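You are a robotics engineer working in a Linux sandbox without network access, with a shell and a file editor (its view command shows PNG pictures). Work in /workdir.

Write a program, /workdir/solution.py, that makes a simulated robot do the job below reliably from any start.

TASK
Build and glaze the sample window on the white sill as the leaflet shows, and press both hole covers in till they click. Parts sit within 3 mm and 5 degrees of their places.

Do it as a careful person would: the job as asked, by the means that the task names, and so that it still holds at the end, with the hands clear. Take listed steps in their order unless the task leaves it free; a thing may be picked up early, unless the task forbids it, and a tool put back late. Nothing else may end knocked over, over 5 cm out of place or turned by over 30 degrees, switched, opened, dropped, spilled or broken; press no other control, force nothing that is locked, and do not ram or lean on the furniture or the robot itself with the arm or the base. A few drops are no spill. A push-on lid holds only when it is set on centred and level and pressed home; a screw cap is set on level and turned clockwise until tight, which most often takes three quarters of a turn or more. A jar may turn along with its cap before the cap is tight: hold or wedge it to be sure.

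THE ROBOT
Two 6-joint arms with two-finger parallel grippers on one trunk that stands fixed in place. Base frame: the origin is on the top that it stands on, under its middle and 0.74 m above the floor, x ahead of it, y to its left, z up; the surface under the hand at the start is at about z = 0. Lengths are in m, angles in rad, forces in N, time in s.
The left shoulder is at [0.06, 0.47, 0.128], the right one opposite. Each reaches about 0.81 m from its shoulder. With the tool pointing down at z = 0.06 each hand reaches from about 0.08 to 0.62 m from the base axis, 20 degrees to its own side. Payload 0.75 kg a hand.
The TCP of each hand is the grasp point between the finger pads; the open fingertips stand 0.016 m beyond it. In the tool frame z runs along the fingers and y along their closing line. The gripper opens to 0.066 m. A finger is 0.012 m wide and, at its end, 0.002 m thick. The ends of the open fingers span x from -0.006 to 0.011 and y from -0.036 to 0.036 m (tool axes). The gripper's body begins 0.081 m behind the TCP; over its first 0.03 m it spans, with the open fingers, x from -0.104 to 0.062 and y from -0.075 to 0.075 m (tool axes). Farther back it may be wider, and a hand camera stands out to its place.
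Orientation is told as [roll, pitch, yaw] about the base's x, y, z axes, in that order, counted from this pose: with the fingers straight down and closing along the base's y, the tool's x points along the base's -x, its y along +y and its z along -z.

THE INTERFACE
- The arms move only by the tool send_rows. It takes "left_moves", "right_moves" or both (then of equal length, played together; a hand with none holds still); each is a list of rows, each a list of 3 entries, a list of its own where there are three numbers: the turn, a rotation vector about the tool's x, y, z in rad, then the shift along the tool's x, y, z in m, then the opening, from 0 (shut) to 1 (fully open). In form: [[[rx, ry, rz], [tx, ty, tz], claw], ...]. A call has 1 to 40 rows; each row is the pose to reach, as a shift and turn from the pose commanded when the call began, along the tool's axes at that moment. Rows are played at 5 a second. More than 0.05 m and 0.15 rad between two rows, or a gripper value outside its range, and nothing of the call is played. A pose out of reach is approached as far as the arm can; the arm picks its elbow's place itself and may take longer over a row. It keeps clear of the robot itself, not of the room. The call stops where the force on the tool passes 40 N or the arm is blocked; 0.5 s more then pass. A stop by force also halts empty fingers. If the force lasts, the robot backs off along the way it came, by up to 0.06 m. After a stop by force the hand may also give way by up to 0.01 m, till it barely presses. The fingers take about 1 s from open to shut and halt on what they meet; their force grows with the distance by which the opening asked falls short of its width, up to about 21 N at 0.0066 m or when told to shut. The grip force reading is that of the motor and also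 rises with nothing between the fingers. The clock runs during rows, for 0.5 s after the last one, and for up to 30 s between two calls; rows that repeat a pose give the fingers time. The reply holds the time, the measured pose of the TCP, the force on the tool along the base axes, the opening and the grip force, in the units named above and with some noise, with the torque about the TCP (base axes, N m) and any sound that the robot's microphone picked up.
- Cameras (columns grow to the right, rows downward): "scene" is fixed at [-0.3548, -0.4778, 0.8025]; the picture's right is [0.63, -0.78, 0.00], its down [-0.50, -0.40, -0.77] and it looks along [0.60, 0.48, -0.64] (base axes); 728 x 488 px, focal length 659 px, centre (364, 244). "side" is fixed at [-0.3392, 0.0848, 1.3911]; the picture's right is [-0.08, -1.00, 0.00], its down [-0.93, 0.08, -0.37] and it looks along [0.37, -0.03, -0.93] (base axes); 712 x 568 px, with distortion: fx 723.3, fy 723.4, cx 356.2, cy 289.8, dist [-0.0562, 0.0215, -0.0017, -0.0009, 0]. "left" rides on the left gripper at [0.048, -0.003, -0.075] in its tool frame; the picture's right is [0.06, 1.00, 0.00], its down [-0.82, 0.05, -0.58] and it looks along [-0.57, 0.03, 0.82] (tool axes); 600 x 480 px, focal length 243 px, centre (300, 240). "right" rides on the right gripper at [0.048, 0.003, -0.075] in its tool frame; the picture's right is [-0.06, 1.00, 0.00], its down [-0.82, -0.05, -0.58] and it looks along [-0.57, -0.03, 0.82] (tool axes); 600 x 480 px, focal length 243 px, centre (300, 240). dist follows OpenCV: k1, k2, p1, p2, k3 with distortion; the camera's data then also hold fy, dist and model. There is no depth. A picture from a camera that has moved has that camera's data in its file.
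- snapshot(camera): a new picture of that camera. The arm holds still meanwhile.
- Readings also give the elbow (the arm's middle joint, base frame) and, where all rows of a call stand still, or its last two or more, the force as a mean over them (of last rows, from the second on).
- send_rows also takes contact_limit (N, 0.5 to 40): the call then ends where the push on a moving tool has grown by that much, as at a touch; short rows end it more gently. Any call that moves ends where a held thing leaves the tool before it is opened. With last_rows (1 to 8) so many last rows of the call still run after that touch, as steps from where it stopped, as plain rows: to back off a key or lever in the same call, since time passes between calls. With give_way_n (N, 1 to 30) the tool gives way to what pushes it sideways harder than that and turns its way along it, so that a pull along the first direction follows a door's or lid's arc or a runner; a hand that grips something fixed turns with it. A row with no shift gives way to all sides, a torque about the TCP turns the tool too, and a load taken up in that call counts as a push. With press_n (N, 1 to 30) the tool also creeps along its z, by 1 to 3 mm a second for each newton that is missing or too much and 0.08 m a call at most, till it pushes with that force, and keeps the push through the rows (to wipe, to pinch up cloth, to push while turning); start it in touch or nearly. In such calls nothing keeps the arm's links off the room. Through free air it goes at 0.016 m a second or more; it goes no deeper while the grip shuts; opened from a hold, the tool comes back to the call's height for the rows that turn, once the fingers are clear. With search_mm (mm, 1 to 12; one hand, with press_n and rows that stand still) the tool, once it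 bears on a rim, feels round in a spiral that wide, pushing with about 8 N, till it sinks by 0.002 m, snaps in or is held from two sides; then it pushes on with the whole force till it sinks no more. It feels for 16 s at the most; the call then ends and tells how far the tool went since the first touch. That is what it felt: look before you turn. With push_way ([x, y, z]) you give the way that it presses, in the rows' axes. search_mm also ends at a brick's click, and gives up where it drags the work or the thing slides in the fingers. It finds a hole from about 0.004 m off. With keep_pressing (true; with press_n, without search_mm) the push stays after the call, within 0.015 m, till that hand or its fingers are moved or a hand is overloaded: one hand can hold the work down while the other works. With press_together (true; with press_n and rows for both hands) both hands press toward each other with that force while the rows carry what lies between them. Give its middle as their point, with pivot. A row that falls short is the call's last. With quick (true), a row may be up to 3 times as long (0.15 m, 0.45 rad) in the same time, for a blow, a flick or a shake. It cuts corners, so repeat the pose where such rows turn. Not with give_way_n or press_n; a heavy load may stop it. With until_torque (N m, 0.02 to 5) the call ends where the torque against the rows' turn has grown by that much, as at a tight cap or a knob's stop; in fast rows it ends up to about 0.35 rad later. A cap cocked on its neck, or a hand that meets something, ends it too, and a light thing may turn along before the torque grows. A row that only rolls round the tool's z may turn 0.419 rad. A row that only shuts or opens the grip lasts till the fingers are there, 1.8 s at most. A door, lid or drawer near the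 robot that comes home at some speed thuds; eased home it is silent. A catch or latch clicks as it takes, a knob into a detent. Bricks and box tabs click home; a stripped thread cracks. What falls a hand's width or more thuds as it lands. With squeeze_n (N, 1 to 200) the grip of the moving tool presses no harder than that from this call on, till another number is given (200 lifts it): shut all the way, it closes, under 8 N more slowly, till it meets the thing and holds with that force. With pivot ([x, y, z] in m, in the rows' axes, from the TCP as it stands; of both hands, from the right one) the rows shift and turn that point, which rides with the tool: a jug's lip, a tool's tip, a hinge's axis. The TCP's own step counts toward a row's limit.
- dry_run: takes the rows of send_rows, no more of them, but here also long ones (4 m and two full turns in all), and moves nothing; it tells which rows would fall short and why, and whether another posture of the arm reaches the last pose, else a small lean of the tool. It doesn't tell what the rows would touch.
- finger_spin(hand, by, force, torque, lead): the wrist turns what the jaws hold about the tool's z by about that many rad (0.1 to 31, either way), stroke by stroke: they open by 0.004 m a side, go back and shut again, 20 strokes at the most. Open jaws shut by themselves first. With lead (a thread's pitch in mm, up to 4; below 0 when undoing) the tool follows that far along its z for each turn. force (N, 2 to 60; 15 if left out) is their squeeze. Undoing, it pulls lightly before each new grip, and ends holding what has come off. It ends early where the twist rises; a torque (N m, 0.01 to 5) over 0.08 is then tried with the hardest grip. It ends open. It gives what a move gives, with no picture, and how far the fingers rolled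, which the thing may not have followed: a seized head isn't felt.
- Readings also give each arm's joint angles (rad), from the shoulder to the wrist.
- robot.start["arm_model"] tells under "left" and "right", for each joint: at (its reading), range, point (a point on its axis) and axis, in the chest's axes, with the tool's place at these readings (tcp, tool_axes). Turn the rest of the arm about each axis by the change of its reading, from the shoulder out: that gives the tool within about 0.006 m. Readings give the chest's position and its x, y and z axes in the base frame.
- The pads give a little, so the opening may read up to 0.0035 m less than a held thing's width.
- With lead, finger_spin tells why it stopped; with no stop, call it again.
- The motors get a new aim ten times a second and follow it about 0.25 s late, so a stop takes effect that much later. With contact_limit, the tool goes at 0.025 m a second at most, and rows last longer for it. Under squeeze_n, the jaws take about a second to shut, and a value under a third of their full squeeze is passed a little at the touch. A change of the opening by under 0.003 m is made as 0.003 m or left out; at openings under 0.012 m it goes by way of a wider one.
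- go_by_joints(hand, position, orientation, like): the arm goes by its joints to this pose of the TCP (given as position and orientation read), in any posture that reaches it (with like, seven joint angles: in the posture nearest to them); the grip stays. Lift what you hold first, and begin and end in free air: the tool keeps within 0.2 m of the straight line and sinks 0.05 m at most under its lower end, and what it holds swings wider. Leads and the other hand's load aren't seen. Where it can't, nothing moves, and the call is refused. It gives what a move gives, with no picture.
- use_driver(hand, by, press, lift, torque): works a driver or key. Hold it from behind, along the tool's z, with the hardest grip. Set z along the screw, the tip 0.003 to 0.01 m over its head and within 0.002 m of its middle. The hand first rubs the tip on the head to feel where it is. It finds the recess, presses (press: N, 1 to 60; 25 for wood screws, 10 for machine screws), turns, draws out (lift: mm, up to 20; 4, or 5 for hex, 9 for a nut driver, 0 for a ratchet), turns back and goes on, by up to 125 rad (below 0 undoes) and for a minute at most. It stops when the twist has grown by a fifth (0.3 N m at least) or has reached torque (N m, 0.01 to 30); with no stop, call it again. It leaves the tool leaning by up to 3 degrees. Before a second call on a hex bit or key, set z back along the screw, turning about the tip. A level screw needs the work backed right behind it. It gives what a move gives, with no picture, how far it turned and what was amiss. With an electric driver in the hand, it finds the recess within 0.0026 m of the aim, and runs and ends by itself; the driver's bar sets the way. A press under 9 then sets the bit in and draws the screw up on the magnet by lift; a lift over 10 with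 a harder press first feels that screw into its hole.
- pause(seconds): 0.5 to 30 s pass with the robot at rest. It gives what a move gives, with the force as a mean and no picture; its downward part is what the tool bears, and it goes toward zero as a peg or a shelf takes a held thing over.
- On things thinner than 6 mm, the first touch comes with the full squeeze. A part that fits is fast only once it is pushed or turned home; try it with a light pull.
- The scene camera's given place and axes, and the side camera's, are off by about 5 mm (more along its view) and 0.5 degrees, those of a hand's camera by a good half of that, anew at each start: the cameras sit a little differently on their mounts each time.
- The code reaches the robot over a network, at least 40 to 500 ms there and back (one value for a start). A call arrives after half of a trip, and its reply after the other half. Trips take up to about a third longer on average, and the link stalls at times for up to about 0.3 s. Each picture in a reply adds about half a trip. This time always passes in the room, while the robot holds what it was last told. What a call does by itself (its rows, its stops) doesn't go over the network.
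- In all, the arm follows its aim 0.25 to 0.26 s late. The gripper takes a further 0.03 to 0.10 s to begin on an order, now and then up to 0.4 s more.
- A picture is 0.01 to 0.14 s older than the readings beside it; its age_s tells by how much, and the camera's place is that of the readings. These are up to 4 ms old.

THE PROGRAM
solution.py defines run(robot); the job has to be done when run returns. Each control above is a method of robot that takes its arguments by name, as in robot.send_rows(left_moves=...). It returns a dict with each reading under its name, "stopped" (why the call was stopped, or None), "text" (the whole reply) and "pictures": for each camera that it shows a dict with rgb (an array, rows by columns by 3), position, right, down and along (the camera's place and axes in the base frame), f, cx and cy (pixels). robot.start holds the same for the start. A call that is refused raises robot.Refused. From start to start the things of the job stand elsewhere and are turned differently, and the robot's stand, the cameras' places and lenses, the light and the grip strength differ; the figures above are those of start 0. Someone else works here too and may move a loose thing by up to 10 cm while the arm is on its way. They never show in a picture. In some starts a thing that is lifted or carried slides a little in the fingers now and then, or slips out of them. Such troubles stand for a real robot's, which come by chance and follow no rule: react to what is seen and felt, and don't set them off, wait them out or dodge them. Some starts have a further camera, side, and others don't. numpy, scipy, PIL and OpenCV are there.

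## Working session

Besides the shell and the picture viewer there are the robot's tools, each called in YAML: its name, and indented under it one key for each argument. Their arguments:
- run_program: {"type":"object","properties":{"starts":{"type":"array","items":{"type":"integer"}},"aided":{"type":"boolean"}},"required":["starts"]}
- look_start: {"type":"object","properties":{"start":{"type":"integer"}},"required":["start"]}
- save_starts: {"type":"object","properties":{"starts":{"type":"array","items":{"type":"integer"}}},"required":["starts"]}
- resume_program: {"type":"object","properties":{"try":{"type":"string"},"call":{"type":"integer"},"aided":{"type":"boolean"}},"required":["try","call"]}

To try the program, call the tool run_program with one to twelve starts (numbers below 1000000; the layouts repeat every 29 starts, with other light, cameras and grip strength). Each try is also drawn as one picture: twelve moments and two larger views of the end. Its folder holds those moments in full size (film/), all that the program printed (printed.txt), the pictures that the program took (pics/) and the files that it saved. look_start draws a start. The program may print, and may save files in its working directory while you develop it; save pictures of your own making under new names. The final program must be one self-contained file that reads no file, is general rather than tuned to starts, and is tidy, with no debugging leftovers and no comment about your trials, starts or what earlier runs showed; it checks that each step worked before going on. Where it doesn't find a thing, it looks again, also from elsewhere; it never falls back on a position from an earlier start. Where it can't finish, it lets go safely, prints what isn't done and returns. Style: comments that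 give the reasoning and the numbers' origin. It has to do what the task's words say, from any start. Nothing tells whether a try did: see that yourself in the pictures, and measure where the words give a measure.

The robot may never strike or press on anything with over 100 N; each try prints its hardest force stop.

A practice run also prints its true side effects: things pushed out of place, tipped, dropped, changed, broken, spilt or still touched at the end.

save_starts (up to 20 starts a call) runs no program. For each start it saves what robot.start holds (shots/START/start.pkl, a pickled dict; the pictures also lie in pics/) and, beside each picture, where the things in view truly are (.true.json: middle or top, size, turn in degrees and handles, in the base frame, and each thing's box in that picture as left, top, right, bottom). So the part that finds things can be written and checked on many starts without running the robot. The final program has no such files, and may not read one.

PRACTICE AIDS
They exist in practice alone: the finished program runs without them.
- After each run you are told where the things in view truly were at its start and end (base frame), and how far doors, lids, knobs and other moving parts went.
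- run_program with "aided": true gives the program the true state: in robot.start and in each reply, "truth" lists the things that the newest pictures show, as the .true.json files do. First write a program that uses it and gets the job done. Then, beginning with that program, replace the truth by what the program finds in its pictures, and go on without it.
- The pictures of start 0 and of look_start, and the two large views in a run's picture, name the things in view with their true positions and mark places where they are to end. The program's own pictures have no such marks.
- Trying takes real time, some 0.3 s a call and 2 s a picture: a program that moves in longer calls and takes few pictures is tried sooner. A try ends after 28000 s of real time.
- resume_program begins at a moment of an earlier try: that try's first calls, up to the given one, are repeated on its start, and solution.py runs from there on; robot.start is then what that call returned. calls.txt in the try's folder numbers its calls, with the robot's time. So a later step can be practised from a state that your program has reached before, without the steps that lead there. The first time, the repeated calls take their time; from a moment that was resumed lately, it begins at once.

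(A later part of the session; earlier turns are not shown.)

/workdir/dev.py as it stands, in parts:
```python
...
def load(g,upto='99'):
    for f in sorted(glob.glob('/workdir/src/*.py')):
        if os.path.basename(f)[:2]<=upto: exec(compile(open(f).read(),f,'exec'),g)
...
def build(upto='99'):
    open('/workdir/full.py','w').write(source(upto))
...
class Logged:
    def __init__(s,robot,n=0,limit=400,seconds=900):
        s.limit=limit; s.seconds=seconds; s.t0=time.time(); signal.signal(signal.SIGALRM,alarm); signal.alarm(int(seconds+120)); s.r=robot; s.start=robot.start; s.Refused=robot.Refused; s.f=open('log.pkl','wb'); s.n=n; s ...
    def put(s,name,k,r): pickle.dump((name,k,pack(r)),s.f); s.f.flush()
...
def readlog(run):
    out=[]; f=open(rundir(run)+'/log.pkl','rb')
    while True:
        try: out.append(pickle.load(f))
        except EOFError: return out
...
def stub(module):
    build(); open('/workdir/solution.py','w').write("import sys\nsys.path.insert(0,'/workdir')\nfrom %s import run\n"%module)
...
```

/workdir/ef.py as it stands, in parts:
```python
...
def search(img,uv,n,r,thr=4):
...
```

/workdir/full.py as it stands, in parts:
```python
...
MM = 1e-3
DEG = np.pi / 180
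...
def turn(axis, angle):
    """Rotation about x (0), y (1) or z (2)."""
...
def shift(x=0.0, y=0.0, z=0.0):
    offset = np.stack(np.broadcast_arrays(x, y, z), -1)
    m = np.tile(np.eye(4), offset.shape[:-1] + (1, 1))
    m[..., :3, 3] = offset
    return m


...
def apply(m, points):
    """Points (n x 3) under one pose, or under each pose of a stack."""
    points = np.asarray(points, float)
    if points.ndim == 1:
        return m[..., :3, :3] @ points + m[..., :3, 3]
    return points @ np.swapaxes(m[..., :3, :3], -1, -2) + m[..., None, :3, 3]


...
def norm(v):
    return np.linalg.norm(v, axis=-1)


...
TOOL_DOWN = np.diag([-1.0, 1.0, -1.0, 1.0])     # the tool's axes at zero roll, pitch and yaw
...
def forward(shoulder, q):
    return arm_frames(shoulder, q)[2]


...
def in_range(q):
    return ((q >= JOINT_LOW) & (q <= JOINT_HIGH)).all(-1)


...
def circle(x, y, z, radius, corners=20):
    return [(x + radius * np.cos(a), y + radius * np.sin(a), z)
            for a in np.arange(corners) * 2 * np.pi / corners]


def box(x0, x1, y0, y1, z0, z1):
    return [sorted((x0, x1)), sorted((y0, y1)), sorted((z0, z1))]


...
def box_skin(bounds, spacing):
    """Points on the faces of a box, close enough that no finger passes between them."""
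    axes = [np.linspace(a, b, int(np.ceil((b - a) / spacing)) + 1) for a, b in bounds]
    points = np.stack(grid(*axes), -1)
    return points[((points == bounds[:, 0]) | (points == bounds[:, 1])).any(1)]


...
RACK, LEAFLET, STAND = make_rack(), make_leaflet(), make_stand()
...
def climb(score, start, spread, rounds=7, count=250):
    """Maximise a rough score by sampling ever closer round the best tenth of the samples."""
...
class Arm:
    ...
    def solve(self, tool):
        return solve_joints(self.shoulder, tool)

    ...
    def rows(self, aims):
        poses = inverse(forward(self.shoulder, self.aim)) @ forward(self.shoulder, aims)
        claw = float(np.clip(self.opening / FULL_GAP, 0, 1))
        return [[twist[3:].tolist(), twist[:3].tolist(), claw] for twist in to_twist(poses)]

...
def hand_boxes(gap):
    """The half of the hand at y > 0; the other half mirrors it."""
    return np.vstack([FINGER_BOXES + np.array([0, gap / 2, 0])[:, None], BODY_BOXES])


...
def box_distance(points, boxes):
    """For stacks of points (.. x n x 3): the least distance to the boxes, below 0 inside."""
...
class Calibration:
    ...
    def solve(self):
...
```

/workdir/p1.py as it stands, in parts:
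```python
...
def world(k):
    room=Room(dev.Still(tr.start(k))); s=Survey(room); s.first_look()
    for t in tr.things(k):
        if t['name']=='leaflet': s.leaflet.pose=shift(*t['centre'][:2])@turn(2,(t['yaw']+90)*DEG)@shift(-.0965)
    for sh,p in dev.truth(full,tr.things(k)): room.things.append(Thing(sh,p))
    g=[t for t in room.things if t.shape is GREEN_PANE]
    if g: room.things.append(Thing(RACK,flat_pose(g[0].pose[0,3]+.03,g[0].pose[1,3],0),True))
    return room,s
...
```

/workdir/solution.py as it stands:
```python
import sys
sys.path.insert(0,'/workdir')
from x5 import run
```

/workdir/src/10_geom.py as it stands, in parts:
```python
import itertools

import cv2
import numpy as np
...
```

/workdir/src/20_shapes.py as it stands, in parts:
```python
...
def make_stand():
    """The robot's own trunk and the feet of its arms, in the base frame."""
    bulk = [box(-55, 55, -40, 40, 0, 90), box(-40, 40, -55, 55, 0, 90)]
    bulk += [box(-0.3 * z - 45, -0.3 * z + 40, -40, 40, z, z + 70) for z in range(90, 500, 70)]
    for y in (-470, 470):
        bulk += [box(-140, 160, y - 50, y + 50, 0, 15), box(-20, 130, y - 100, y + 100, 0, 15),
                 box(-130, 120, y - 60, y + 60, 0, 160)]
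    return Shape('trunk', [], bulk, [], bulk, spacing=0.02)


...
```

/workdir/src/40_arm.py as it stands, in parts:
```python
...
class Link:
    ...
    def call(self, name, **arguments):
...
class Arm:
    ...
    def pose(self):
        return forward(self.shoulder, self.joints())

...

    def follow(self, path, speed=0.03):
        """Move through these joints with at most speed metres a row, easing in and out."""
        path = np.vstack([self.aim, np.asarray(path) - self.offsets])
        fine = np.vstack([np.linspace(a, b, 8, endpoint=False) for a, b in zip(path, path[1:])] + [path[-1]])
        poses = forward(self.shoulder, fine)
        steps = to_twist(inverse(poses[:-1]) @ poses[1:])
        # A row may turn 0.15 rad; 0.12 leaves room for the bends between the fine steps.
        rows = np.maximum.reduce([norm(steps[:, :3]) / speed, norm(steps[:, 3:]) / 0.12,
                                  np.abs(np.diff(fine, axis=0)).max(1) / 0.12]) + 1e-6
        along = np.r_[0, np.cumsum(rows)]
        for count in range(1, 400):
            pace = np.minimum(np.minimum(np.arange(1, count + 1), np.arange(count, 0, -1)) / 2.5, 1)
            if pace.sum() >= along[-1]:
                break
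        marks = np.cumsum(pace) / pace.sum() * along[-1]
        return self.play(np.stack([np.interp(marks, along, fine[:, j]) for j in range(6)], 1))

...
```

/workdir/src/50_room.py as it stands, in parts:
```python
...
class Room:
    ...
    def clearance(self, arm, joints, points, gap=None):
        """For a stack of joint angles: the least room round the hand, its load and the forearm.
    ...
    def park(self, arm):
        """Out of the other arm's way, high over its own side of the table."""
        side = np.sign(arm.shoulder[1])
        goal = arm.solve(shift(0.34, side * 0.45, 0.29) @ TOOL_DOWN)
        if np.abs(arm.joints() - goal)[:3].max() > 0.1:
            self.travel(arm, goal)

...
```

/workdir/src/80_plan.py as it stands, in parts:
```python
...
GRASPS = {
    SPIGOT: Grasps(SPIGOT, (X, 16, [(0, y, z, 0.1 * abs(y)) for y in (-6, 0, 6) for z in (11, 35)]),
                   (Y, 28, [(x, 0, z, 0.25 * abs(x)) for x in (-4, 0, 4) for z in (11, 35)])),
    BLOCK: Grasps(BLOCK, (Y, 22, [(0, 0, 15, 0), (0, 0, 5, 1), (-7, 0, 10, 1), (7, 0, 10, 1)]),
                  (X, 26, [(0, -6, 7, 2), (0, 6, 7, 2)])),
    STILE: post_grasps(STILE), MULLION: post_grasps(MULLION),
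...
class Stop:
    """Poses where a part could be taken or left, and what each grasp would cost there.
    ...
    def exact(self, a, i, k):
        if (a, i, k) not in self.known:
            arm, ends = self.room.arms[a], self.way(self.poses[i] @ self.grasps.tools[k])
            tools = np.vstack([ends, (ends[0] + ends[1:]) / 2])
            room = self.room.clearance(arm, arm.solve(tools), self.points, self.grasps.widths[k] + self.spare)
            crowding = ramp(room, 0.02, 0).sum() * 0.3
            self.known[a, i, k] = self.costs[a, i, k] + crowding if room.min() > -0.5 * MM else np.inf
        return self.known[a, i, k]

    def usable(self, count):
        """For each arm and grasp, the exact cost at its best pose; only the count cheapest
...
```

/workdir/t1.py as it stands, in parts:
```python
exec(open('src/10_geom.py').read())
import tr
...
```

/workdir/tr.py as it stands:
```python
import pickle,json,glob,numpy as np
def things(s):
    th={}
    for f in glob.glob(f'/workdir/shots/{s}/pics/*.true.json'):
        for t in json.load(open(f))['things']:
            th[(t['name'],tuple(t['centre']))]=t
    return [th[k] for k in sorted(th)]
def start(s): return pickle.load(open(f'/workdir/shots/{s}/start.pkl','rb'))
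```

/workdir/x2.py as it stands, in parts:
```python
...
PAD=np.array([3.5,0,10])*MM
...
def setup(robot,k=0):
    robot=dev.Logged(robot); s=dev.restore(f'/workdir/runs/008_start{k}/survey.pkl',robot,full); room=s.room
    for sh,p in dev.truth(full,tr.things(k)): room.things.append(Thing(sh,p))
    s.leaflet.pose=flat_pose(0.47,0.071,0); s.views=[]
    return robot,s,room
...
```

```bash
cd /workdir && cut -c1-140 runs/013_start0/printed.txt | sed 's/ F \[[^ ]* [^ ]* / F[/; s/glide //' | head -130
```

```text
setting block 1 left tilt 8 w 0.022 direct
  3 fit setting block 0.92/128 [0.1 -0.7 1.2 -0.0 -0.0 0.5]
  4 l dz -24.7 miss [1.0 -0.5 2.0] rot [-0.1 -0.6 -0.6] F[4.6]  out of reach
TROUBLE out of reach
  5 l dz 50.0 miss [-2.2 2.1 -3.1] rot [0.4 0.7 0.3] F[-6.1]  
[([0.085, 0.094, 0.009], 15.0, 0), ([0.122, 0.264, 0.009], -21.0, 0), ([0.186, 0.384, 0.009], 89.0, 0), ([0.369, 0.104, 0.009], -86.0, 0)]
setting block 1 left tilt 8 w 0.022 direct
  8 fit setting block 0.89/121 [0.3 -0.6 1.1 -0.0 -0.0 0.6]
  9 l dz -22.5 miss [0.3 -0.1 2.9] rot [0.2 0.3 -0.3] F[5.4]  
  10 l dz -16.8 miss [0.2 -1.9 16.5] rot [0.3 0.3 -0.3] F[5.0]  out of reach
TROUBLE out of reach
  11 l dz 50.0 miss [-1.4 2.5 -2.5] rot [0.3 0.5 0.4] F[-6.2]  
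[([0.085, 0.094, 0.009], 15.0, 0), ([0.122, 0.264, 0.009], -21.0, 0), ([0.186, 0.384, 0.009], 89.0, 0), ([0.369, 0.104, 0.009], -86.0, 0)]
setting block 1 left tilt 8 w 0.022 direct
  14 fit setting block 0.93/128 [0.0 -0.4 1.2 -0.0 0.0 0.5]
  15 l dz -21.7 miss [0.3 -0.9 3.8] rot [-0.1 -0.1 -0.2] F[5.3]  out of reach
TROUBLE out of reach
  16 l dz 50.0 miss [-1.3 2.3 -3.0] rot [0.4 0.6 0.4] F[-6.9]  
[([0.085, 0.094, 0.009], 15.0, 0), ([0.122, 0.264, 0.009], -21.0, 0), ([0.186, 0.384, 0.009], 89.0, 0), ([0.369, 0.104, 0.009], -86.0, 0)]
setting block 1 left tilt 8 w 0.022 direct
  19 fit setting block 0.89/120 [-0.1 -0.6 1.3 -0.0 -0.0 0.6]
  20 l dz -21.0 miss [0.5 -0.1 3.9] rot [0.7 0.3 -0.5] F[4.8]  out of reach
TROUBLE out of reach
  21 l dz 50.0 miss [-2.1 2.0 -2.5] rot [0.1 0.2 -0.4] F[-7.4]  
[([0.085, 0.094, 0.009], 15.0, 0), ([0.122, 0.264, 0.009], -21.0, 0), ([0.186, 0.384, 0.009], 89.0, 0), ([0.369, 0.104, 0.009], -86.0, 0)]
setting block 1 left tilt 8 w 0.022 direct
  24 fit setting block 0.91/123 [-0.2 -0.8 1.2 -0.0 -0.0 0.6]
  25 l dz -22.3 miss [0.1 0.2 5.0] rot [0.2 0.2 -0.5] F[3.9]  out of reach
TROUBLE out of reach
  26 l dz 50.0 miss [-1.3 1.5 -3.1] rot [0.1 0.3 0.4] F[-6.3]  
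[([0.085, 0.094, 0.009], 15.0, 0), ([0.122, 0.264, 0.009], -21.0, 0), ([0.186, 0.384, 0.009], 89.0, 0), ([0.369, 0.104, 0.009], -86.0, 0)]
```

```bash
cd /workdir && python3 -c "
import dev
L=dev.readlog(13)
for n in (4,10): print(L[n][2]['text'][:900]); print()
print([k for k in L[4][2]])
"; cat > x6.py <<'E'
from x2 import *
import pickle
def run(robot):
    robot,s,room=setup(robot); robot.limit=700; L,R=room.arms; room.park(R); room.park(L)
    rng=np.random.default_rng(0); out=[]
    def dry(arm,qs):
        return robot.dry_run(**{arm.side+'_moves':arm.rows(np.array(qs))})
    while len(out)<500:
        arm=L if len(out)%4 else R; sg=np.sign(arm.shoulder[1])
        if len(out)<300: a=rng.uniform(-1.9,.9)*sg; r=rng.uniform(.12,.26); p=arm.shoulder[:2]+r*np.array([np.cos(a),np.sin(a)])
        else: a=rng.uniform(-.3,1.8)*sg; r=rng.uniform(.07,.17); p=r*np.array([np.cos(a),np.sin(a)])
        T=shift(*p,rng.choice([.024,.045,.094]))@turn(2,rng.uniform(-np.pi,np.pi))@turn(1,rng.uniform(-.5,.5))@TOOL_DOWN
        q=arm.solve(np.array([shift(z=.2)@T,shift(z=.1)@T,T]))
        if not in_range(q).all(): continue
        arm.opening=.036
        c=room.clearance(arm,q[2:],apply(np.eye(4),STAND.skin),.036)[0]
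        if c<-.004 or c>.07: continue
        r=dry(arm,q); out.append((arm.side,q[2],c,r['text']))
        if len(out)<4: print(r)
    pickle.dump(out,open('dry.pkl','wb'))
E
python3 -c "import dev; dev.stub('x6')"
```

```text
time: 251.4
left_position: [0.1883, 0.3771, 0.0487]
left_orientation: [0.021, 0.14, -1.624]
left_contact_force: [-0.6, -0.9, 4.6]
left_wrist_torque: [0.06, 0.13, 0.07]
left_finger_gap: 0.0362
left_gripper_force: 0.0
left_joint angles: [0.777, -0.422, 0.0, 2.634, -0.14, 1.011, -0.77]
left_elbow: [0.0109, 0.518, 0.4259]
left hand out of reach, approached as far as the arm can: row 4 (row 4: the arm would meet the robot's body; short by 0.003 m and 0.0 rad)
right_position: [0.3386, -0.4497, 0.2871]
right_orientation: [0.035, 0.023, -0.071]
right_contact_force: [4.2, 0.5, 0.1]
right_wrist_torque: [-0.01, -0.2, 0.0]
right_finger_gap: 0.0282
right_gripper_force: 0.0
right_joint angles: [0.045, -0.237, 0.0, 1.63, 0.038, 1.766, 0.124]
right_elbow: [0.048, -0.471, 0.4339]
left joints allow a turn about the tool's z of: [0.0, -1.92]
chest position: [-0.0, 0.0002, 0.1281]
chest axes: [[1.0, 0.0, 0.

time: 259.7
left_position: [0.1879, 0.3776, 0.0492]
left_orientation: [0.005, 0.147, -1.62]
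left_contact_force: [-0.9, -1.0, 5.0]
left_wrist_torque: [0.12, 0.26, 0.09]
left_finger_gap: 0.0362
left_gripper_force: 0.0
left_joint angles: [0.768, -0.41, 0.0, 2.625, -0.133, 1.025, -0.777]
left_elbow: [0.0131, 0.5149, 0.4271]
left hand out of reach, approached as far as the arm can: row 1 (row 1: the arm would meet the robot's body; short by 0.006 m and 0.0 rad)
right_position: [0.3381, -0.4498, 0.2875]
right_orientation: [0.035, 0.021, -0.072]
right_contact_force: [2.8, 0.2, -0.9]
right_wrist_torque: [-0.02, -0.11, -0.02]
right_finger_gap: 0.0282
right_gripper_force: 0.0
right_joint angles: [0.045, -0.237, 0.0, 1.63, 0.038, 1.768, 0.124]
right_elbow: [0.047, -0.4707, 0.434]
left joints allow a turn about the tool's z of: [0.0, -1.92]
chest position: [-0.0, 0.0002, 0.1281]
chest axes: [[1.0, 0

['stopped', 'text', 'time', 'left_position', 'left_orientation', 'left_contact_force', 'left_wrist_torque', 'left_finger_gap', 'left_gripper_force', 'left_joint angles', 'left_elbow', 'left hand out of reach, approached as far as the arm can', 'right_position', 'right_orientation', 'right_contact_force', 'right_wrist_torque', 'right_finger_gap', 'right_gripper_force', 'right_joint angles', 'right_elbow', "left joints allow a turn about the tool's z of", 'chest position', 'chest axes', 'truth', 'pictures']
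```

resume_program:
  try: "008_start0"
  call: 54
  aided: true

```text
start 0: the program ran to its end; ended at 296 s after 501 calls; force stops 0; side effects: none; picture: runs/014_start0/film.png
truly, at the start (base frame, m): frame spigot middle [0.417, 0.017, 0.023], turned -64.0 degrees; white window stile middle [0.268, -0.239, 0.052], turned -155.0 degrees; frame spigot middle [0.034, 0.094, 0.023], turned 165.0 degrees; white window mullion middle [0.334, -0.336, 0.052], turned 20.0 degrees; frame spigot middle [0.357, -0.102, 0.023], turned -64.0 degrees; white window stile middle [0.355, -0.404, 0.052], turned -111.0 degrees; blue setting block middle [0.085, 0.094, 0.009], turned 15.0 degrees; blue setting block middle [0.122, 0.264, 0.009], turned -21.0 degrees; blue setting block middle [0.186, 0.384, 0.009], turned 89.0 degrees; blue setting block middle [0.369, 0.104, 0.009], turned -86.0 degrees; green tinted pane middle [0.321, 0.415, 0.055], turned -90.0 degrees; blue tinted pane middle [0.381, 0.415, 0.055], turned -90.0 degrees; white head rail middle [0.164, 0.041, 0.019], turned -92.0 degrees; black hole cover middle [0.502, -0.301, 0.008], turned 136.0 degrees; black hole cover middle [0.271, -0.403, 0.008], turned 27.0 degrees; leaflet middle [0.566, 0.071, 0.133], turned -90.0 degrees
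truly, at the end (base frame, m): frame spigot middle [0.417, 0.017, 0.023], turned -64.0 degrees; white window stile middle [0.268, -0.239, 0.052], turned -155.0 degrees; frame spigot middle [0.034, 0.094, 0.023], turned 165.0 degrees; white window mullion middle [0.334, -0.336, 0.052], turned 20.0 degrees; frame spigot middle [0.357, -0.102, 0.023], turned -64.0 degrees; white window stile middle [0.355, -0.404, 0.052], turned -111.0 degrees; blue setting block middle [0.085, 0.094, 0.009], turned 15.0 degrees; blue setting block middle [0.122, 0.264, 0.009], turned -21.0 degrees; blue setting block middle [0.186, 0.384, 0.009], turned 89.0 degrees; blue setting block middle [0.369, 0.104, 0.009], turned -86.0 degrees; green tinted pane middle [0.321, 0.415, 0.055], turned -90.0 degrees; blue tinted pane middle [0.381, 0.415, 0.055], turned -90.0 degrees; white head rail middle [0.164, 0.041, 0.019], turned -92.0 degrees; black hole cover middle [0.502, -0.301, 0.008], turned 136.0 degrees; black hole cover middle [0.271, -0.403, 0.008], turned 27.0 degrees
.0, 0.016]}, {'name': 'black hole cover', 'centre': [0.271, -0.403, 0.008], 'size': [0.021, 0.021, 0.016], 'yaw': 27.0, 'tilt': 0, 'foot_top_z': [0.0, 0.016]}], 'pictures': {}}
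{'stopped': None, 'text': 'every row is in reach', 'every row is in reach': '', 'truth': [{'name': 'frame spigot', 'centre': [0.417, 0.017, 0.023], 'size': [0.016, 0.028, 0.046], 'yaw': -64.0, 'tilt': 0, 'foot_top_z': [0.0, 0.046]}, {'name': 'white window stile', 'centre': [0.268, -0.239, 0.052], 'size': [0.032, 0.036, 0.104], 'yaw': -155.0, 'tilt': 0, 'foot_top_z': [0.0, 0.104]}, {'name': 'frame spigot', 'centre': [0.034, 0.094, 0.023], 'size': [0.016, 0.028, 0.046], 'yaw': 165.0, 'tilt': 0, 'foot_top_z': [0.0, 0.046]}, {'name': 'white window mullion', 'centre': [0.334, -0.336, 0.052], 'size': [0.041, 0.036, 0.104], 'yaw': 20.0, 'tilt': 0, 'foot_top_z': [0.0, 0.104]}, {'name': 'frame spigot', 'centre': [0.357, -0.102, 0.023], 'size': [0.016, 0.028, 0.046], 'yaw': -64.0, 'tilt': 0, 'foot_top_z': [0.0, 0.046]}, {'name': 'white window stile', 'centre': [0.355, -0.404, 0.052], 'size': [0.032, 0.036, 0.104], 'yaw': -111.0, 'tilt': 0, 'foot_top_z': [0.0, 0.104]}, {'name': 'blue setting block', 'centre': [0.085, 0.094, 0.009], 'size': [0.026, 0.022, 0.018], 'yaw': 15.0, 'tilt': 0, 'foot_top_z': [0.0, 0.018]}, {'name': 'blue setting block', 'centre': [0.122, 0.264, 0.009], 'size': [0.026, 0.022, 0.018], 'yaw': -21.0, 'tilt': 0, 'foot_top_z': [0.0, 0.018]}, {'name': 'blue setting block', 'centre': [0.186, 0.384, 0.009], 'size': [0.026, 0.022, 0.018], 'yaw': 89.0, 'tilt': 0, 'foot_top_z': [0.0, 0.018]}, {'name': 'blue setting block', 'centre': [0.369, 0.104, 0.009], 'size': [0.026, 0.022, 0.018], 'yaw': -86.0, 'tilt': 0, 'foot_top_z': [0.0, 0.018]}, {'name': 'green tinted pane', 'centre': [0.321, 0.415, 0.055], 'size': [0.151, 0.006, 0.098], 'yaw': -90.0, 'tilt': 0, 'foot_top_z': [0.006, 0.104]}, {'name': 'blue tinted pane', 'centre': [0.381, 0.415, 0.055], 'size': [0.151, 0.006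, 0.098], 'yaw': -90.0, 'tilt': 0, 'foot_top_z': [0.006, 0.104]}, {'name': 'white head rail', 'centre': [0.164, 0.041, 0.019], 'size': [0.38, 0.036, 0.037], 'yaw': -92.0, 'tilt': 0, 'foot_top_z': [0.0, 0.037]}, {'name': 'black hole cover', 'centre': [0.502, -0.301, 0.008], 'size': [0.021, 0.021, 0.016], 'yaw': 136.0, 'tilt': 0, 'foot_top_z': [0.0, 0.016]}, {'name': 'black hole cover', 'centre': [0.271, -0.403, 0.008], 'size': [0.021, 0.021, 0.016], 'yaw': 27.0, 'tilt': 0, 'foot_top_z': [0.0, 0.016]}], 'pictures': {}}
```

```bash
cd /workdir && cat > d2.py <<'E'
import pickle,dev,full,collections,re
from full import *
D=pickle.load(open('runs/014_start0/dry.pkl','rb'))
print(collections.Counter(re.sub(r'[\d.]+','#',d[3])[:150] for d in D).most_common(8))
ok=np.array([d[3].startswith('every') for d in D]); c=np.array([d[2] for d in D])
for nm,sl in(('foot',slice(0,300)),('mast',slice(300,500))):
    print(nm,[(lo,int(ok[sl][(c[sl]*1e3>=lo)&(c[sl]*1e3<lo+10)].sum()),int((~ok[sl][(c[sl]*1e3>=lo)&(c[sl]*1e3<lo+10)]).sum())) for lo in range(-10,70,10)])
half=np.vstack([box_skin(b,.008) for b in hand_boxes(.036)]); skin=np.vstack([half,half*[1,-1,1]])
im=np.full((400,1500,3),255,'u1')
for k,(c0,sl) in enumerate((((.06,.47),slice(0,300)),((0,0),slice(300,500)))):
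    P=[]
    for d,o in zip(D[sl],ok[sl]):
        sg=1 if d[0]=='left' else -1; T=forward(np.array([.06,.47*sg,.128]),d[1])
        if o: P.append(apply(T,skin)*[1,sg,1]-[*c0,0])
    P=np.vstack(P); a=np.arctan2(P[:,1],P[:,0])/DEG; r=norm(P[:,:2])
    for z in range(0,260,20):
        m=(P[:,2]*1e3>=z)&(P[:,2]*1e3<z+20); print(z,[int(r[m&(a>=b)&(a<b+20)].min(initial=.999)*1e3) for b in (range(-130,70,20) if k==0 else range(-20,130,20))])
for d,o in list(zip(D,ok))[:300]:
    if not o and d[2]>.03: print(d[0],d[1],'%.0f'%(d[2]*1e3),d[3][:140])
E
python3 d2.py | cut -c1-220 | head -60
```

```text
[('every row is in reach', 361), ("left hand would fall short: row # (row #: the arm would meet the robot's body; short by # m and # rad; no clear posture reaches the last pose from her", 52), ('left hand would fall shor
foot [(-10, 4, 11), (0, 13, 35), (10, 23, 24), (20, 36, 9), (30, 41, 7), (40, 25, 3), (50, 30, 0), (60, 36, 3)]
mast [(-10, 18, 13), (0, 32, 13), (10, 32, 6), (20, 26, 6), (30, 19, 2), (40, 16, 5), (50, 8, 2), (60, 2, 0)]
0 [184, 139, 126, 132, 147, 156, 140, 124, 150, 178]
20 [176, 135, 110, 123, 145, 137, 122, 116, 131, 167]
40 [146, 126, 107, 114, 126, 126, 108, 102, 126, 150]
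60 [137, 118, 97, 96, 126, 110, 97, 104, 115, 131]
80 [105, 95, 95, 90, 90, 93, 94, 86, 102, 121]
100 [100, 91, 91, 83, 89, 90, 88, 84, 98, 108]
120 [101, 91, 91, 80, 87, 92, 88, 74, 75, 108]
140 [103, 91, 58, 52, 70, 78, 59, 66, 67, 85]
160 [101, 82, 55, 47, 42, 65, 56, 74, 68, 80]
180 [96, 85, 56, 45, 40, 66, 55, 63, 67, 79]
200 [115, 82, 65, 47, 39, 64, 64, 62, 63, 72]
220 [114, 78, 64, 68, 67, 65, 55, 52, 54, 63]
240 [113, 74, 76, 78, 67, 53, 43, 42, 44, 51]
0 [92, 81, 76, 87, 92, 104, 120, 999]
20 [73, 59, 68, 71, 64, 97, 92, 999]
40 [60, 56, 62, 60, 64, 65, 90, 104]
60 [50, 52, 49, 50, 64, 64, 76, 75]
80 [23, 21, 30, 29, 67, 58, 57, 64]
100 [24, 19, 18, 23, 53, 47, 51, 64]
120 [18, 19, 21, 31, 47, 42, 47, 66]
140 [11, 19, 17, 25, 26, 40, 49, 67]
160 [3, 10, 3, 14, 17, 26, 34, 57]
180 [3, 9, 11, 11, 4, 5, 15, 25]
200 [9, 11, 9, 4, 11, 8, 14, 25]
220 [8, 12, 3, 12, 9, 15, 16, 26]
240 [5, 10, 12, 8, 11, 1, 9, 10]
left [-1.64 -0.23  2.58 -0.01  0.81  2.72] 30 left hand would fall short: row 1, 2, 3 (row 1: joint 6 at its end (1 is at the shoulder); short by 0.052 m and 0.297 rad; another posture o
left [-2.24 -0.15  2.58  0.43  0.96  0.79] 31 left hand would fall short: row 1, 2, 3 (row 1: joint 6 at its end (1 is at the shoulder); short by 0.142 m and 1.117 rad; another posture o
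left [-2.17 -0.21  2.62  0.52  0.78  1.25] 31 left hand would fall short: row 1, 2, 3 (row 1: joint 6 at its end (1 is at the shoulder); short by 0.121 m and 0.768 rad; another posture o
left [-1.41 -0.44  2.47 -0.01  1.15  2.79] 36 left hand would fall short: row 1, 2, 3 (row 1: joint 6 at its end (1 is at the shoulder); short by 0.038 m and 0.262 rad; another posture o
right [ 1.1  -0.3   2.57 -0.26  0.82 -1.79] 42 right hand would fall short: row 1, 2, 3 (row 1: joint 6 at its end (1 is at the shoulder); short by 0.06 m and 0.855 rad; another posture o
left [-2.16 -0.26  2.36  0.35  1.19  1.07] 66 left hand would fall short: row 1, 2, 3 (row 1: joint 6 at its end (1 is at the shoulder); short by 0.154 m and 1.117 rad; another posture o
left [-2.18 -0.11  2.47  0.55  1.02  0.92] 66 left hand would fall short: row 1, 2, 3 (row 1: joint 6 at its end (1 is at the shoulder); short by 0.145 m and 1.047 rad; another posture o
right [ 1.44 -0.45  2.51  0.29  1.26 -2.21] 31 right hand would fall short: row 1, 2, 3 (row 1: joint 6 at its end (1 is at the shoulder); short by 0.098 m and 0.75 rad; another posture o
left [-1.22 -0.31  2.45 -0.31  1.4   2.57] 35 left hand would fall short: row 1, 2, 3 (row 1: joint 5, 6 at its end (1 is at the shoulder); short by 0.073 m and 0.576 rad; another postur
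right [ 1.63 -0.38  2.42  0.03  1.18 -2.85] 47 right hand would fall short: row 1, 2, 3 (row 1: joint 6 at its end (1 is at the shoulder); short by 0.043 m and 0.209 rad; another posture 
left [-0.09 -0.35  2.48 -0.26  1.42  2.63] 36 left hand would fall short: row 3 (row 3: the arm would meet the robot's body; short by 0.004 m and 0.0 rad; no clear posture reaches the la
left [ 0.57 -0.04  2.43  0.19  1.08 -2.78] 41 left hand would fall short: row 1, 2, 3 (row 1: joint 6 at its end (1 is at the shoulder); short by 0.037 m and 0.524 rad; another posture o
right [ 0.32 -0.02  2.36  0.06  0.95 -2.84] 70 right hand would fall short: row 1, 2, 3 (row 1: joint 6 at its end (1 is at the shoulder); short by 0.014 m and 0.384 rad; another posture 
```

```bash
cd /workdir && cat > d3.py <<'E'
import pickle,dev,full,collections,re
from full import *
D=[d for d in pickle.load(open('runs/014_start0/dry.pkl','rb')) if 'at its end' not in d[3]]
ok=np.array([d[3].startswith('every') for d in D]); c=np.array([d[2] for d in D])
T=np.array([forward(np.array([.06,.47*(1 if d[0]=='left' else -1),.128]),d[1]) for d in D]); foot=np.abs(T[:,1,3])>.19
for nm,sl in(('foot',foot),('mast',~foot)):
    print(nm,[(lo,int(ok[sl][(c[sl]*1e3>=lo)&(c[sl]*1e3<lo+10)].sum()),int((~ok[sl][(c[sl]*1e3>=lo)&(c[sl]*1e3<lo+10)]).sum())) for lo in range(-10,70,10)])
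im=np.full((700,1400,3),255,'u1')
for d,o,t,f in zip(D,ok,T,foot):
    sg=1 if d[0]=='left' else -1; c0=np.array([.06,.47*sg]) if f else np.zeros(2); ox=350 if f else 1050; sc=1300 if f else 1900
    px=lambda p:(int(ox-(p[1]-c0[1])*sg*sc),int(400-(p[0]-c0[0])*sc))
    col=(0,160,0) if o else (0,0,255)
    cv2.circle(im,px(t[:3,3]),3 if t[2,3]<.05 else 5,col,-1 if t[2,3]<.03 else 1)
    if not o: cv2.line(im,px(t[:3,3]),px(apply(t,[-.1,0,-.11])),col,1)
    cv2.circle(im,(ox,400),int(.05*sc),(0,0,0))
cv2.imwrite('v/a.png',im)
import tr
for k in range(29):
    for t in tr.things(k):
        p=np.array(t['centre'][:2]); r=min(norm(p-[.06,.47]),norm(p-[.06,-.47]))
        if r<.185 or norm(p)<.11: print(k,t['name'][-8:],p*1e3,'%.0f %.0f'%(r*1e3,norm(p)*1e3),end='; ')
E
python3 d3.py
```

```text
foot [(-10, 4, 10), (0, 13, 29), (10, 23, 18), (20, 36, 6), (30, 41, 1), (40, 25, 0), (50, 30, 0), (60, 36, 0)]
mast [(-10, 18, 2), (0, 32, 0), (10, 32, 0), (20, 26, 0), (30, 19, 0), (40, 16, 0), (50, 8, 0), (60, 2, 0)]
0 ng block [186. 384.] 153 427; 0 e spigot [34. 94.] 377 100; 3 ng block [151. 313.] 181 348; 3 ow stile [  -8. -338.] 148 338; 4 ng block [124. 353.] 133 374; 5  mullion [ 125. -321.] 163 344; 6 le cover [ 170. -326.] 181 368; 6 ng block [200. 434.] 145 478; 7 ng block [216. 388.] 176 444; 7 e spigot [ 164. -352.] 157 388; 9 ng block [124. 334.] 150 356; 9 e spigot [  41. -334.] 137 337; 10 le cover [ 218. -470.] 158 518; 11 le cover [ 165. -556.] 136 580; 11 e spigot [ 137. -328.] 162 355; 12 ow stile [ 186. -355.] 171 401; 13 le cover [ 136. -338.] 152 364; 13 ow stile [ 212. -478.] 152 523; 15 e spigot [ 147. -342.] 155 372; 16 ng block [181. 370.] 157 412; 16 ng block [208. 556.] 171 594; 17  mullion [  -6. -319.] 165 319; 18 ng block [ 78. 299.] 172 309; 18 e spigot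 [  52. -338.] 132 342; 18 e spigot [  94. -299.] 174 313; 19 ng block [54. 87.] 383 102; 19 ng block [ 96. -24.] 447 99; 19  mullion [  49. -336.] 134 340; 20 ow stile [ 225. -498.] 167 546; 21 le cover [ 176. -375.] 150 414; 21 ng block [180. 383.] 148 423; 22 le cover [ 202. -449.] 144 492; 22 ng block [158. 373.] 138 405; 22 e spigot [ -10. -338.] 149 338; 23 le cover [ 162. -353.] 155 388; 23 ng block [ 84. 331.] 141 341; 24 e spigot [  51. -297.] 173 301; 24 e spigot [105.   2.] 470 105; 25 ng block [114. 338.] 143 357; 25 e spigot [ 152. -376.] 132 406; 26 le cover [  27. -330.] 144 331; 26 le cover [ 241. -461.] 181 520; 26 ng block [74. 54.] 416 92; 27 ng block [105. 293.] 183 311; 28 le cover [  79. -352.] 120 361; 28 ng block [217. 422.] 164 475; 
```

View /workdir/v/a.png

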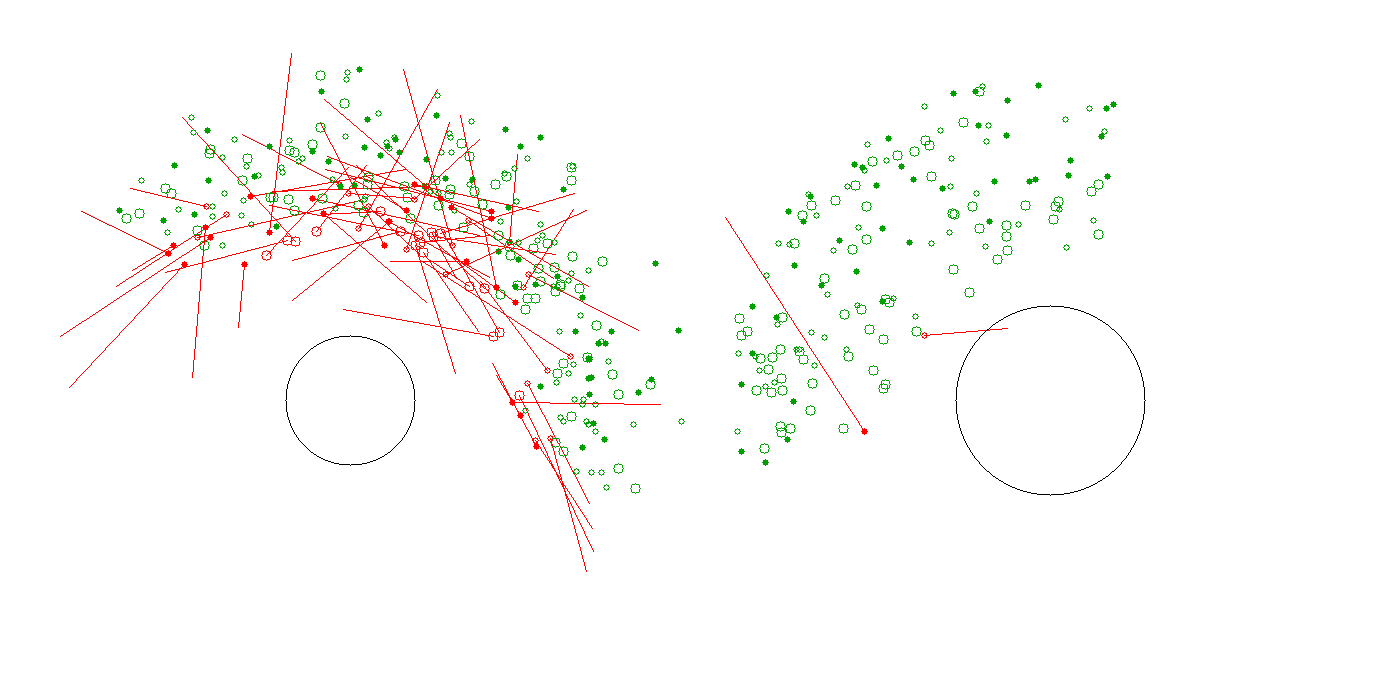

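```bash
cd /workdir && cat > d4.py <<'E'
import pickle,dev,full
from full import *
D=[d for d in pickle.load(open('runs/014_start0/dry.pkl','rb')) if 'at its end' not in d[3]]
T=np.array([forward(np.array([.06,.47*(1 if d[0]=='left' else -1),.128]),d[1]) for d in D]); foot=np.abs(T[:,1,3])>.19
ok=np.array([d[3].startswith('every') for d in D])[foot]; T=T[foot]; T[:,1,3]-=np.sign(T[:,1,3])*.47; T[:,0,3]-=.06
half=np.vstack([box_skin(b,.02) for b in hand_boxes(.036)]); P=apply(T,np.vstack([half,half*[1,-1,1]]))
def marg(x):
    b=np.array([box(-200,x[0],-x[1],x[1],-50,x[2]),box(-200,x[3],-x[4],x[4],-50,x[5])])*MM
    return box_distance(P,b)*1e3-x[6]
def sc(X): return np.array([-np.log1p(np.exp(np.where(ok,-1,1)*marg(x)/1.5)).sum() for x in X])
for x0 in([100,100,20,60,60,140,15],[100,100,70,60,60,170,10]):
    x,s=climb(sc,x0,[15,15,20,15,15,30,8],rounds=10,count=60); m=marg(x); print(x,s,'wrong',((m>0)!=ok).sum(),len(ok),np.sort(m[ok])[:6],np.sort(m[~ok])[-6:])
E
time python3 d4.py
```

```text
[ 94.87  87.68  22.85  69.41  54.76 115.9   16.42] -73.57664846882055 wrong 21 272 [-7.94 -7.18 -5.66 -3.98 -3.07 -2.02] [ 2.94  4.28  5.54 11.35 13.39 14.94]
[102.34  67.59  70.01  51.    65.06 136.64  10.81] -58.19908801149536 wrong 17 272 [-12.21  -9.64  -5.51  -4.35  -3.8   -3.32] [ 0.86  2.11  2.28  4.72  6.39 11.06]
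real	0m36.891s
user	0m31.738s
sys	0m5.347s
```

```bash
cd /workdir && python3 - <<'E'
p='src/20_shapes.py'; s=open(p).read()
s=s.replace('''        bulk += [box(-140, 160, y - 50, y + 50, 0, 15), box(-20, 130, y - 100, y + 100, 0, 15),
                 box(-130, 120, y - 60, y + 60, 0, 160)]''','''        bulk += [box(-140, 160, y - 62, y + 62, 0, 60), box(-20, 130, y - 100, y + 100, 0, 15),
                 box(-130, 115, y - 62, y + 62, 0, 160)]''')
open(p,'w').write(s)

p='src/40_arm.py'; s=open(p).read()
s=s.replace('''    def follow(self''','''    def allowed(self, goal):
        """Whether the robot, which keeps its own distance from its body, would go down to this pose."""
        over = self.solve(shift(z=np.array([0.2, 0.1, 0])) @ goal) - self.offsets
        if np.isnan(over).any():
            return False
        aims = np.vstack([np.linspace(self.aim, over[0], 14)[1:], over[1:]])
        reply = self.link.call('dry_run', **{f'{self.side}_moves': self.rows(aims)})
        short = re.search(r'fall short: row ([\\d, ]+)', reply['text'])
        return not short or str(len(aims)) not in re.findall(r'\\d+', short.group(1))

    def follow(self''')
open(p,'w').write(s)
p='src/10_geom.py'; s=open(p).read()
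s=s.replace("import itertools\n","import itertools\nimport re\n")
open(p,'w').write(s)
p='src/80_plan.py'; s=open(p).read()
s=s.replace('''            self.known[a, i, k] = self.costs[a, i, k] + crowding if room.min() > -0.5 * MM else np.inf
''','''            free = room.min() > -0.5 * MM
            inward = arm.shoulder[:2] - ends[0, :2, 3]
            if free and norm(inward) < 0.21:
                # Near its own foot the robot has a say. The aim leads the hand by some millimetres.
                free = arm.allowed(shift(*(inward / norm(inward) * 3 * MM), -3 * MM) @ ends[0])
            self.known[a, i, k] = self.costs[a, i, k] + crowding if free else np.inf
''')
open(p,'w').write(s)
import dev; dev.build()
E
cat > x7.py <<'E'
# which near-foot parts can be grasped, asking the robot
from x2 import *
import p1
def run(robot):
    robot,s,room=setup(robot); robot.limit=2500; robot.seconds=1500; L,R=room.arms; room.park(R); room.park(L); L.offsets*=0; R.offsets*=0
    for k in range(29):
        r2,s2=p1.world(k); room.things=r2.things
        for t in room.things:
            if t.shape in GRASPS and min(norm(t.pose[:2,3]-a.shoulder[:2]) for a in room.arms)<.18:
                n=robot.n; st=Stop(room,t,[t.pose],.015); u=st.usable(3); g=st.grasps
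                a,j=np.unravel_index(np.argmin(u+g.costs),u.shape)
                print(k,t.shape.name,(t.pose[:2,3]*1e3).round(),'ik',np.isfinite(st.costs).sum(),'dry',robot.n-n,'ok',np.isfinite(u).sum(),'%.1f'%(u+g.costs).min(),'w %.0f'%(g.widths[j]*1e3),'tilt %.0f'%(np.arccos(-g.tools[j][2,2])/DEG))
E
python3 -c "import dev; dev.stub('x7')"; sed -i 's/signal.alarm(int(seconds+120))/signal.alarm(int(seconds+900))/' dev.py
```

```text
(no output)
```

resume_program:
  try: "008_start0"
  call: 54

```text
start 0: the program ran to its end; ended at 281 s after 400 calls; force stops 0; side effects: none; picture: runs/015_start0/film.png
truly, at the start (base frame, m): frame spigot middle [0.417, 0.017, 0.023], turned -64.0 degrees; white window stile middle [0.268, -0.239, 0.052], turned -155.0 degrees; frame spigot middle [0.034, 0.094, 0.023], turned 165.0 degrees; white window mullion middle [0.334, -0.336, 0.052], turned 20.0 degrees; frame spigot middle [0.357, -0.102, 0.023], turned -64.0 degrees; white window stile middle [0.355, -0.404, 0.052], turned -111.0 degrees; blue setting block middle [0.085, 0.094, 0.009], turned 15.0 degrees; blue setting block middle [0.122, 0.264, 0.009], turned -21.0 degrees; blue setting block middle [0.186, 0.384, 0.009], turned 89.0 degrees; blue setting block middle [0.369, 0.104, 0.009], turned -86.0 degrees; green tinted pane middle [0.321, 0.415, 0.055], turned -90.0 degrees; blue tinted pane middle [0.381, 0.415, 0.055], turned -90.0 degrees; white head rail middle [0.164, 0.041, 0.019], turned -92.0 degrees; black hole cover middle [0.502, -0.301, 0.008], turned 136.0 degrees; black hole cover middle [0.271, -0.403, 0.008], turned 27.0 degrees; leaflet middle [0.566, 0.071, 0.133], turned -90.0 degrees
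truly, at the end (base frame, m): frame spigot middle [0.417, 0.017, 0.023], turned -64.0 degrees; white window stile middle [0.268, -0.239, 0.052], turned -155.0 degrees; frame spigot middle [0.034, 0.094, 0.023], turned 165.0 degrees; white window mullion middle [0.334, -0.336, 0.052], turned 20.0 degrees; frame spigot middle [0.357, -0.102, 0.023], turned -64.0 degrees; white window stile middle [0.355, -0.404, 0.052], turned -111.0 degrees; blue setting block middle [0.085, 0.094, 0.009], turned 15.0 degrees; blue setting block middle [0.122, 0.264, 0.009], turned -21.0 degrees; blue setting block middle [0.186, 0.384, 0.009], turned 89.0 degrees; blue setting block middle [0.369, 0.104, 0.009], turned -86.0 degrees; green tinted pane middle [0.321, 0.415, 0.055], turned -90.0 degrees; blue tinted pane middle [0.381, 0.415, 0.055], turned -90.0 degrees; white head rail middle [0.164, 0.041, 0.019], turned -92.0 degrees; black hole cover middle [0.502, -0.301, 0.008], turned 136.0 degrees; black hole cover middle [0.271, -0.403, 0.008], turned 27.0 degrees
0 setting block [186. 384.] ik 51 dry 9 ok 3 0.5 w 22 tilt 30
3 stile [  -4. -337.] ik 121 dry 36 ok 3 2.0 w 32 tilt 0
4 setting block [124. 353.] ik 33 dry 24 ok 0 inf w 22 tilt 90
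5 mullion [ 125. -321.] ik 197 dry 3 ok 3 0.0 w 36 tilt 0
6 setting block [200. 434.] ik 58 dry 3 ok 0 inf w 22 tilt 90
7 setting block [216. 388.] ik 39 dry 3 ok 3 0.0 w 22 tilt 8
7 spigot [ 164. -352.] ik 263 dry 5 ok 3 0.0 w 28 tilt 8
9 setting block [124. 334.] ik 25 dry 3 ok 3 0.2 w 22 tilt 8
9 spigot [  41. -334.] ik 202 dry 46 ok 3 0.7 w 16 tilt 15
10 hole cover [ 218. -470.] ik 29 dry 17 ok 2 0.6 w 21 tilt 38
11 hole cover [ 165. -556.] ik 11 dry 2 ok 0 inf w 21 tilt 90
11 spigot [ 137. -328.] ik 259 dry 18 ok 3 1.3 w 16 tilt 8
12 stile [ 187. -351.] ik 199 dry 3 ok 3 0.0 w 36 tilt 0
13 hole cover [ 136. -338.] ik 16 dry 3 ok 3 0.1 w 21 tilt 15
13 stile [ 211. -482.] ik 138 dry 3 ok 3 0.0 w 36 tilt 0
15 spigot [ 147. -342.] ik 236 dry 3 ok 3 0.1 w 28 tilt 8
16 setting block [181. 370.] ik 58 dry 8 ok 0 inf w 22 tilt 90
16 setting block [208. 556.] ik 39 dry 3 ok 3 0.0 w 22 tilt 8
17 mullion [  -6. -319.] ik 156 dry 3 ok 3 0.0 w 36 tilt 0
18 setting block [ 78. 299.] ik 58 dry 3 ok 3 0.2 w 22 tilt 8
18 spigot [  52. -338.] ik 245 dry 3 ok 3 0.2 w 16 tilt 15
18 spigot [  94. -299.] ik 247 dry 3 ok 3 0.0 w 28 tilt 8
19 mullion [  49. -336.] ik 147 dry 34 ok 3 2.0 w 41 tilt 0
20 stile [ 222. -501.] ik 182 dry 3 ok 3 0.0 w 36 tilt 0
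21 hole cover [ 176. -375.] ik 14 dry 4 ok 3 0.6 w 21 tilt 23
21 setting block [180. 383.] ik 23 dry 3 ok 3 0.1 w 22 tilt 15
22 hole cover [ 202. -449.] ik 11 dry 1 ok 0 inf w 21 tilt 90
22 setting block [158. 373.] ik 53 dry 19 ok 0 inf w 22 tilt 90
22 spigot [ -10. -338.] ik 212 dry 3 ok 3 0.2 w 28 tilt 15
23 hole cover [ 162. -353.] ik 30 dry 8 ok 0 inf w 21 tilt 90
23 setting block [ 84. 331.] ik 57 dry 12 ok 0 inf w 22 tilt 90
24 spigot [  51. -297.] ik 287 dry 3 ok 3 0.0 w 16 tilt 8
25 setting block [114. 338.] ik 56 dry 24 ok 0 inf w 22 tilt 90
25 spigot [ 152. -376.] ik 240 dry 67 ok 0 inf w 16 tilt 90
26 hole cover [  27. -330.] ik 11 dry 3 ok 3 0.1 w 21 tilt 15
28 hole cover [  79. -352.] ik 12 dry 8 ok 0 inf w 21 tilt 90
28 setting block [217. 422.] ik 38 dry 3 ok 3 0.6 w 22 tilt 8
```

```bash
cd /workdir && cat > x8.py <<'E'
from x2 import *
import pickle,re
def run(robot):
    robot,s,room=setup(robot); robot.limit=2500; robot.seconds=1200; L,R=room.arms; room.park(R); room.park(L); L.offsets*=0; arm=L; out=[]
    def probe(az,yaw,tilt,z,gap,roll=0):
        rs=np.arange(.215,.09,-.004); arm.opening=gap*MM
        T=shift(*arm.shoulder[:2])@turn(2,az*DEG)@shift(rs,0,z*MM)@turn(1,roll*DEG)@turn(2,yaw*DEG)@turn(1,tilt*DEG)@TOOL_DOWN@shift(*-PAD)
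        q=arm.solve(T); q=q[(np.abs(q[:,5])<3.1)&~np.isnan(q[:,0])]
        if len(q)<len(rs): return None
        aims=np.vstack([np.linspace(arm.aim,arm.solve(shift(z=.1)@T[0]),8)[1:],q])
        t=robot.dry_run(left_moves=arm.rows(aims))['text']; m=re.search(r'fall short: row (\d+).*?\(row \d+: (.{22})',t)
        n=int(m.group(1))-8 if m else len(rs)
        out.append((az,yaw,tilt,z,gap,roll,n,T,t))
        return '%d%s'%(rs[n-1]*1e3,'' if not m or 'meet' in t[:400] else 'j') if n>0 else '-'
    azs=range(-110,11,10)
    for yaw,tilt,z,gap,roll in [(0,0,15,36,0),(0,0,15,26,0),(0,0,15,66,0),(0,0,35,36,0),(0,0,85,36,0),(0,15,15,36,0),(0,30,15,36,0),(0,-15,15,36,0),(170,0,15,36,0),(170,-30,15,36,0),(45,0,15,36,0),(45,25,15,36,0),(90,0,15,36,0),(90,0,15,26,0),(90,25,15,36,0),(90,0,15,36,15),(90,0,15,36,30),(-90,0,15,36,0)]:
        print((yaw,tilt,z,gap,roll),*[probe(az,yaw,tilt,z,gap,roll) for az in azs])
    pickle.dump(out,open('dry.pkl','wb'))
E
python3 -c "import dev; dev.stub('x8')"
```

```text
(no output)
```

resume_program:
  try: "008_start0"
  call: 54

```text
start 0: the program ran to its end; ended at 212 s after 235 calls; force stops 0; side effects: none; picture: runs/016_start0/film.png
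truly, at the start (base frame, m): frame spigot middle [0.417, 0.017, 0.023], turned -64.0 degrees; white window stile middle [0.268, -0.239, 0.052], turned -155.0 degrees; frame spigot middle [0.034, 0.094, 0.023], turned 165.0 degrees; white window mullion middle [0.334, -0.336, 0.052], turned 20.0 degrees; frame spigot middle [0.357, -0.102, 0.023], turned -64.0 degrees; white window stile middle [0.355, -0.404, 0.052], turned -111.0 degrees; blue setting block middle [0.085, 0.094, 0.009], turned 15.0 degrees; blue setting block middle [0.122, 0.264, 0.009], turned -21.0 degrees; blue setting block middle [0.186, 0.384, 0.009], turned 89.0 degrees; blue setting block middle [0.369, 0.104, 0.009], turned -86.0 degrees; green tinted pane middle [0.321, 0.415, 0.055], turned -90.0 degrees; blue tinted pane middle [0.381, 0.415, 0.055], turned -90.0 degrees; white head rail middle [0.164, 0.041, 0.019], turned -92.0 degrees; black hole cover middle [0.502, -0.301, 0.008], turned 136.0 degrees; black hole cover middle [0.271, -0.403, 0.008], turned 27.0 degrees; leaflet middle [0.566, 0.071, 0.133], turned -90.0 degrees
truly, at the end (base frame, m): frame spigot middle [0.417, 0.017, 0.023], turned -64.0 degrees; white window stile middle [0.268, -0.239, 0.052], turned -155.0 degrees; frame spigot middle [0.034, 0.094, 0.023], turned 165.0 degrees; white window mullion middle [0.334, -0.336, 0.052], turned 20.0 degrees; frame spigot middle [0.357, -0.102, 0.023], turned -64.0 degrees; white window stile middle [0.355, -0.404, 0.052], turned -111.0 degrees; blue setting block middle [0.085, 0.094, 0.009], turned 15.0 degrees; blue setting block middle [0.122, 0.264, 0.009], turned -21.0 degrees; blue setting block middle [0.186, 0.384, 0.009], turned 89.0 degrees; blue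 setting block middle [0.369, 0.104, 0.009], turned -86.0 degrees; green tinted pane middle [0.321, 0.415, 0.055], turned -90.0 degrees; blue tinted pane middle [0.381, 0.415, 0.055], turned -90.0 degrees; white head rail middle [0.164, 0.041, 0.019], turned -92.0 degrees; black hole cover middle [0.502, -0.301, 0.008], turned 136.0 degrees; black hole cover middle [0.271, -0.403, 0.008], turned 27.0 degrees
(0, 0, 15, 36, 0) 126 130 130 126 126 130 130 130 126 130 130 130 134
(0, 0, 15, 26, 0) 126 130 130 126 126 130 130 130 126 130 130 130 134
(0, 0, 15, 66, 0) 126 130 130 126 126 130 130 130 126 130 130 130 134
(0, 0, 35, 36, 0) 122 126 126 122 118 122 122 122 118 122 122 126 130
(0, 0, 85, 36, 0) 114 114 114 110 110 114 114 114 114 114 114 114 118
(0, 15, 15, 36, 0) 110 114 110 110 110 114 114 114 110 114 114 114 118
(0, 30, 15, 36, 0) 106 106 106 102 102 106 106 106 106 106 106 106 110
(0, -15, 15, 36, 0) 190 186 182 174 170 178 182 182 182 182 178 178 186
(170, 0, 15, 36, 0) 154 150 150 150 150 150 150 150 150 154 154 154 -
(170, -30, 15, 36, 0) 146j 138j 130j 126j 114j 106j 106 114 118 118 118 114 -
(45, 0, 15, 36, 0) 162 158 150 158 162 166 170 170 166 162 162 166 170
(45, 25, 15, 36, 0) 134 126 134 138 142 146 146 142 138 138 142 146 150
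(90, 0, 15, 36, 0) 170 170 166 162 166 170 170 174 174 170 170 166 174
(90, 0, 15, 26, 0) 170 170 166 162 166 170 170 174 174 170 170 166 174
(90, 25, 15, 36, 0) 170 166 166 170 174 174 174 174 174 170 178 178 182
(90, 0, 15, 36, 15) 154 154 150 146 150 150 154 154 154 154 154 150 154
(90, 0, 15, 36, 30) 142 142 138 130 134 138 142 146 146 142 142 138 142
(-90, 0, 15, 36, 0) - - 166 162 166 170 170 174 174 174 170 166 174
```

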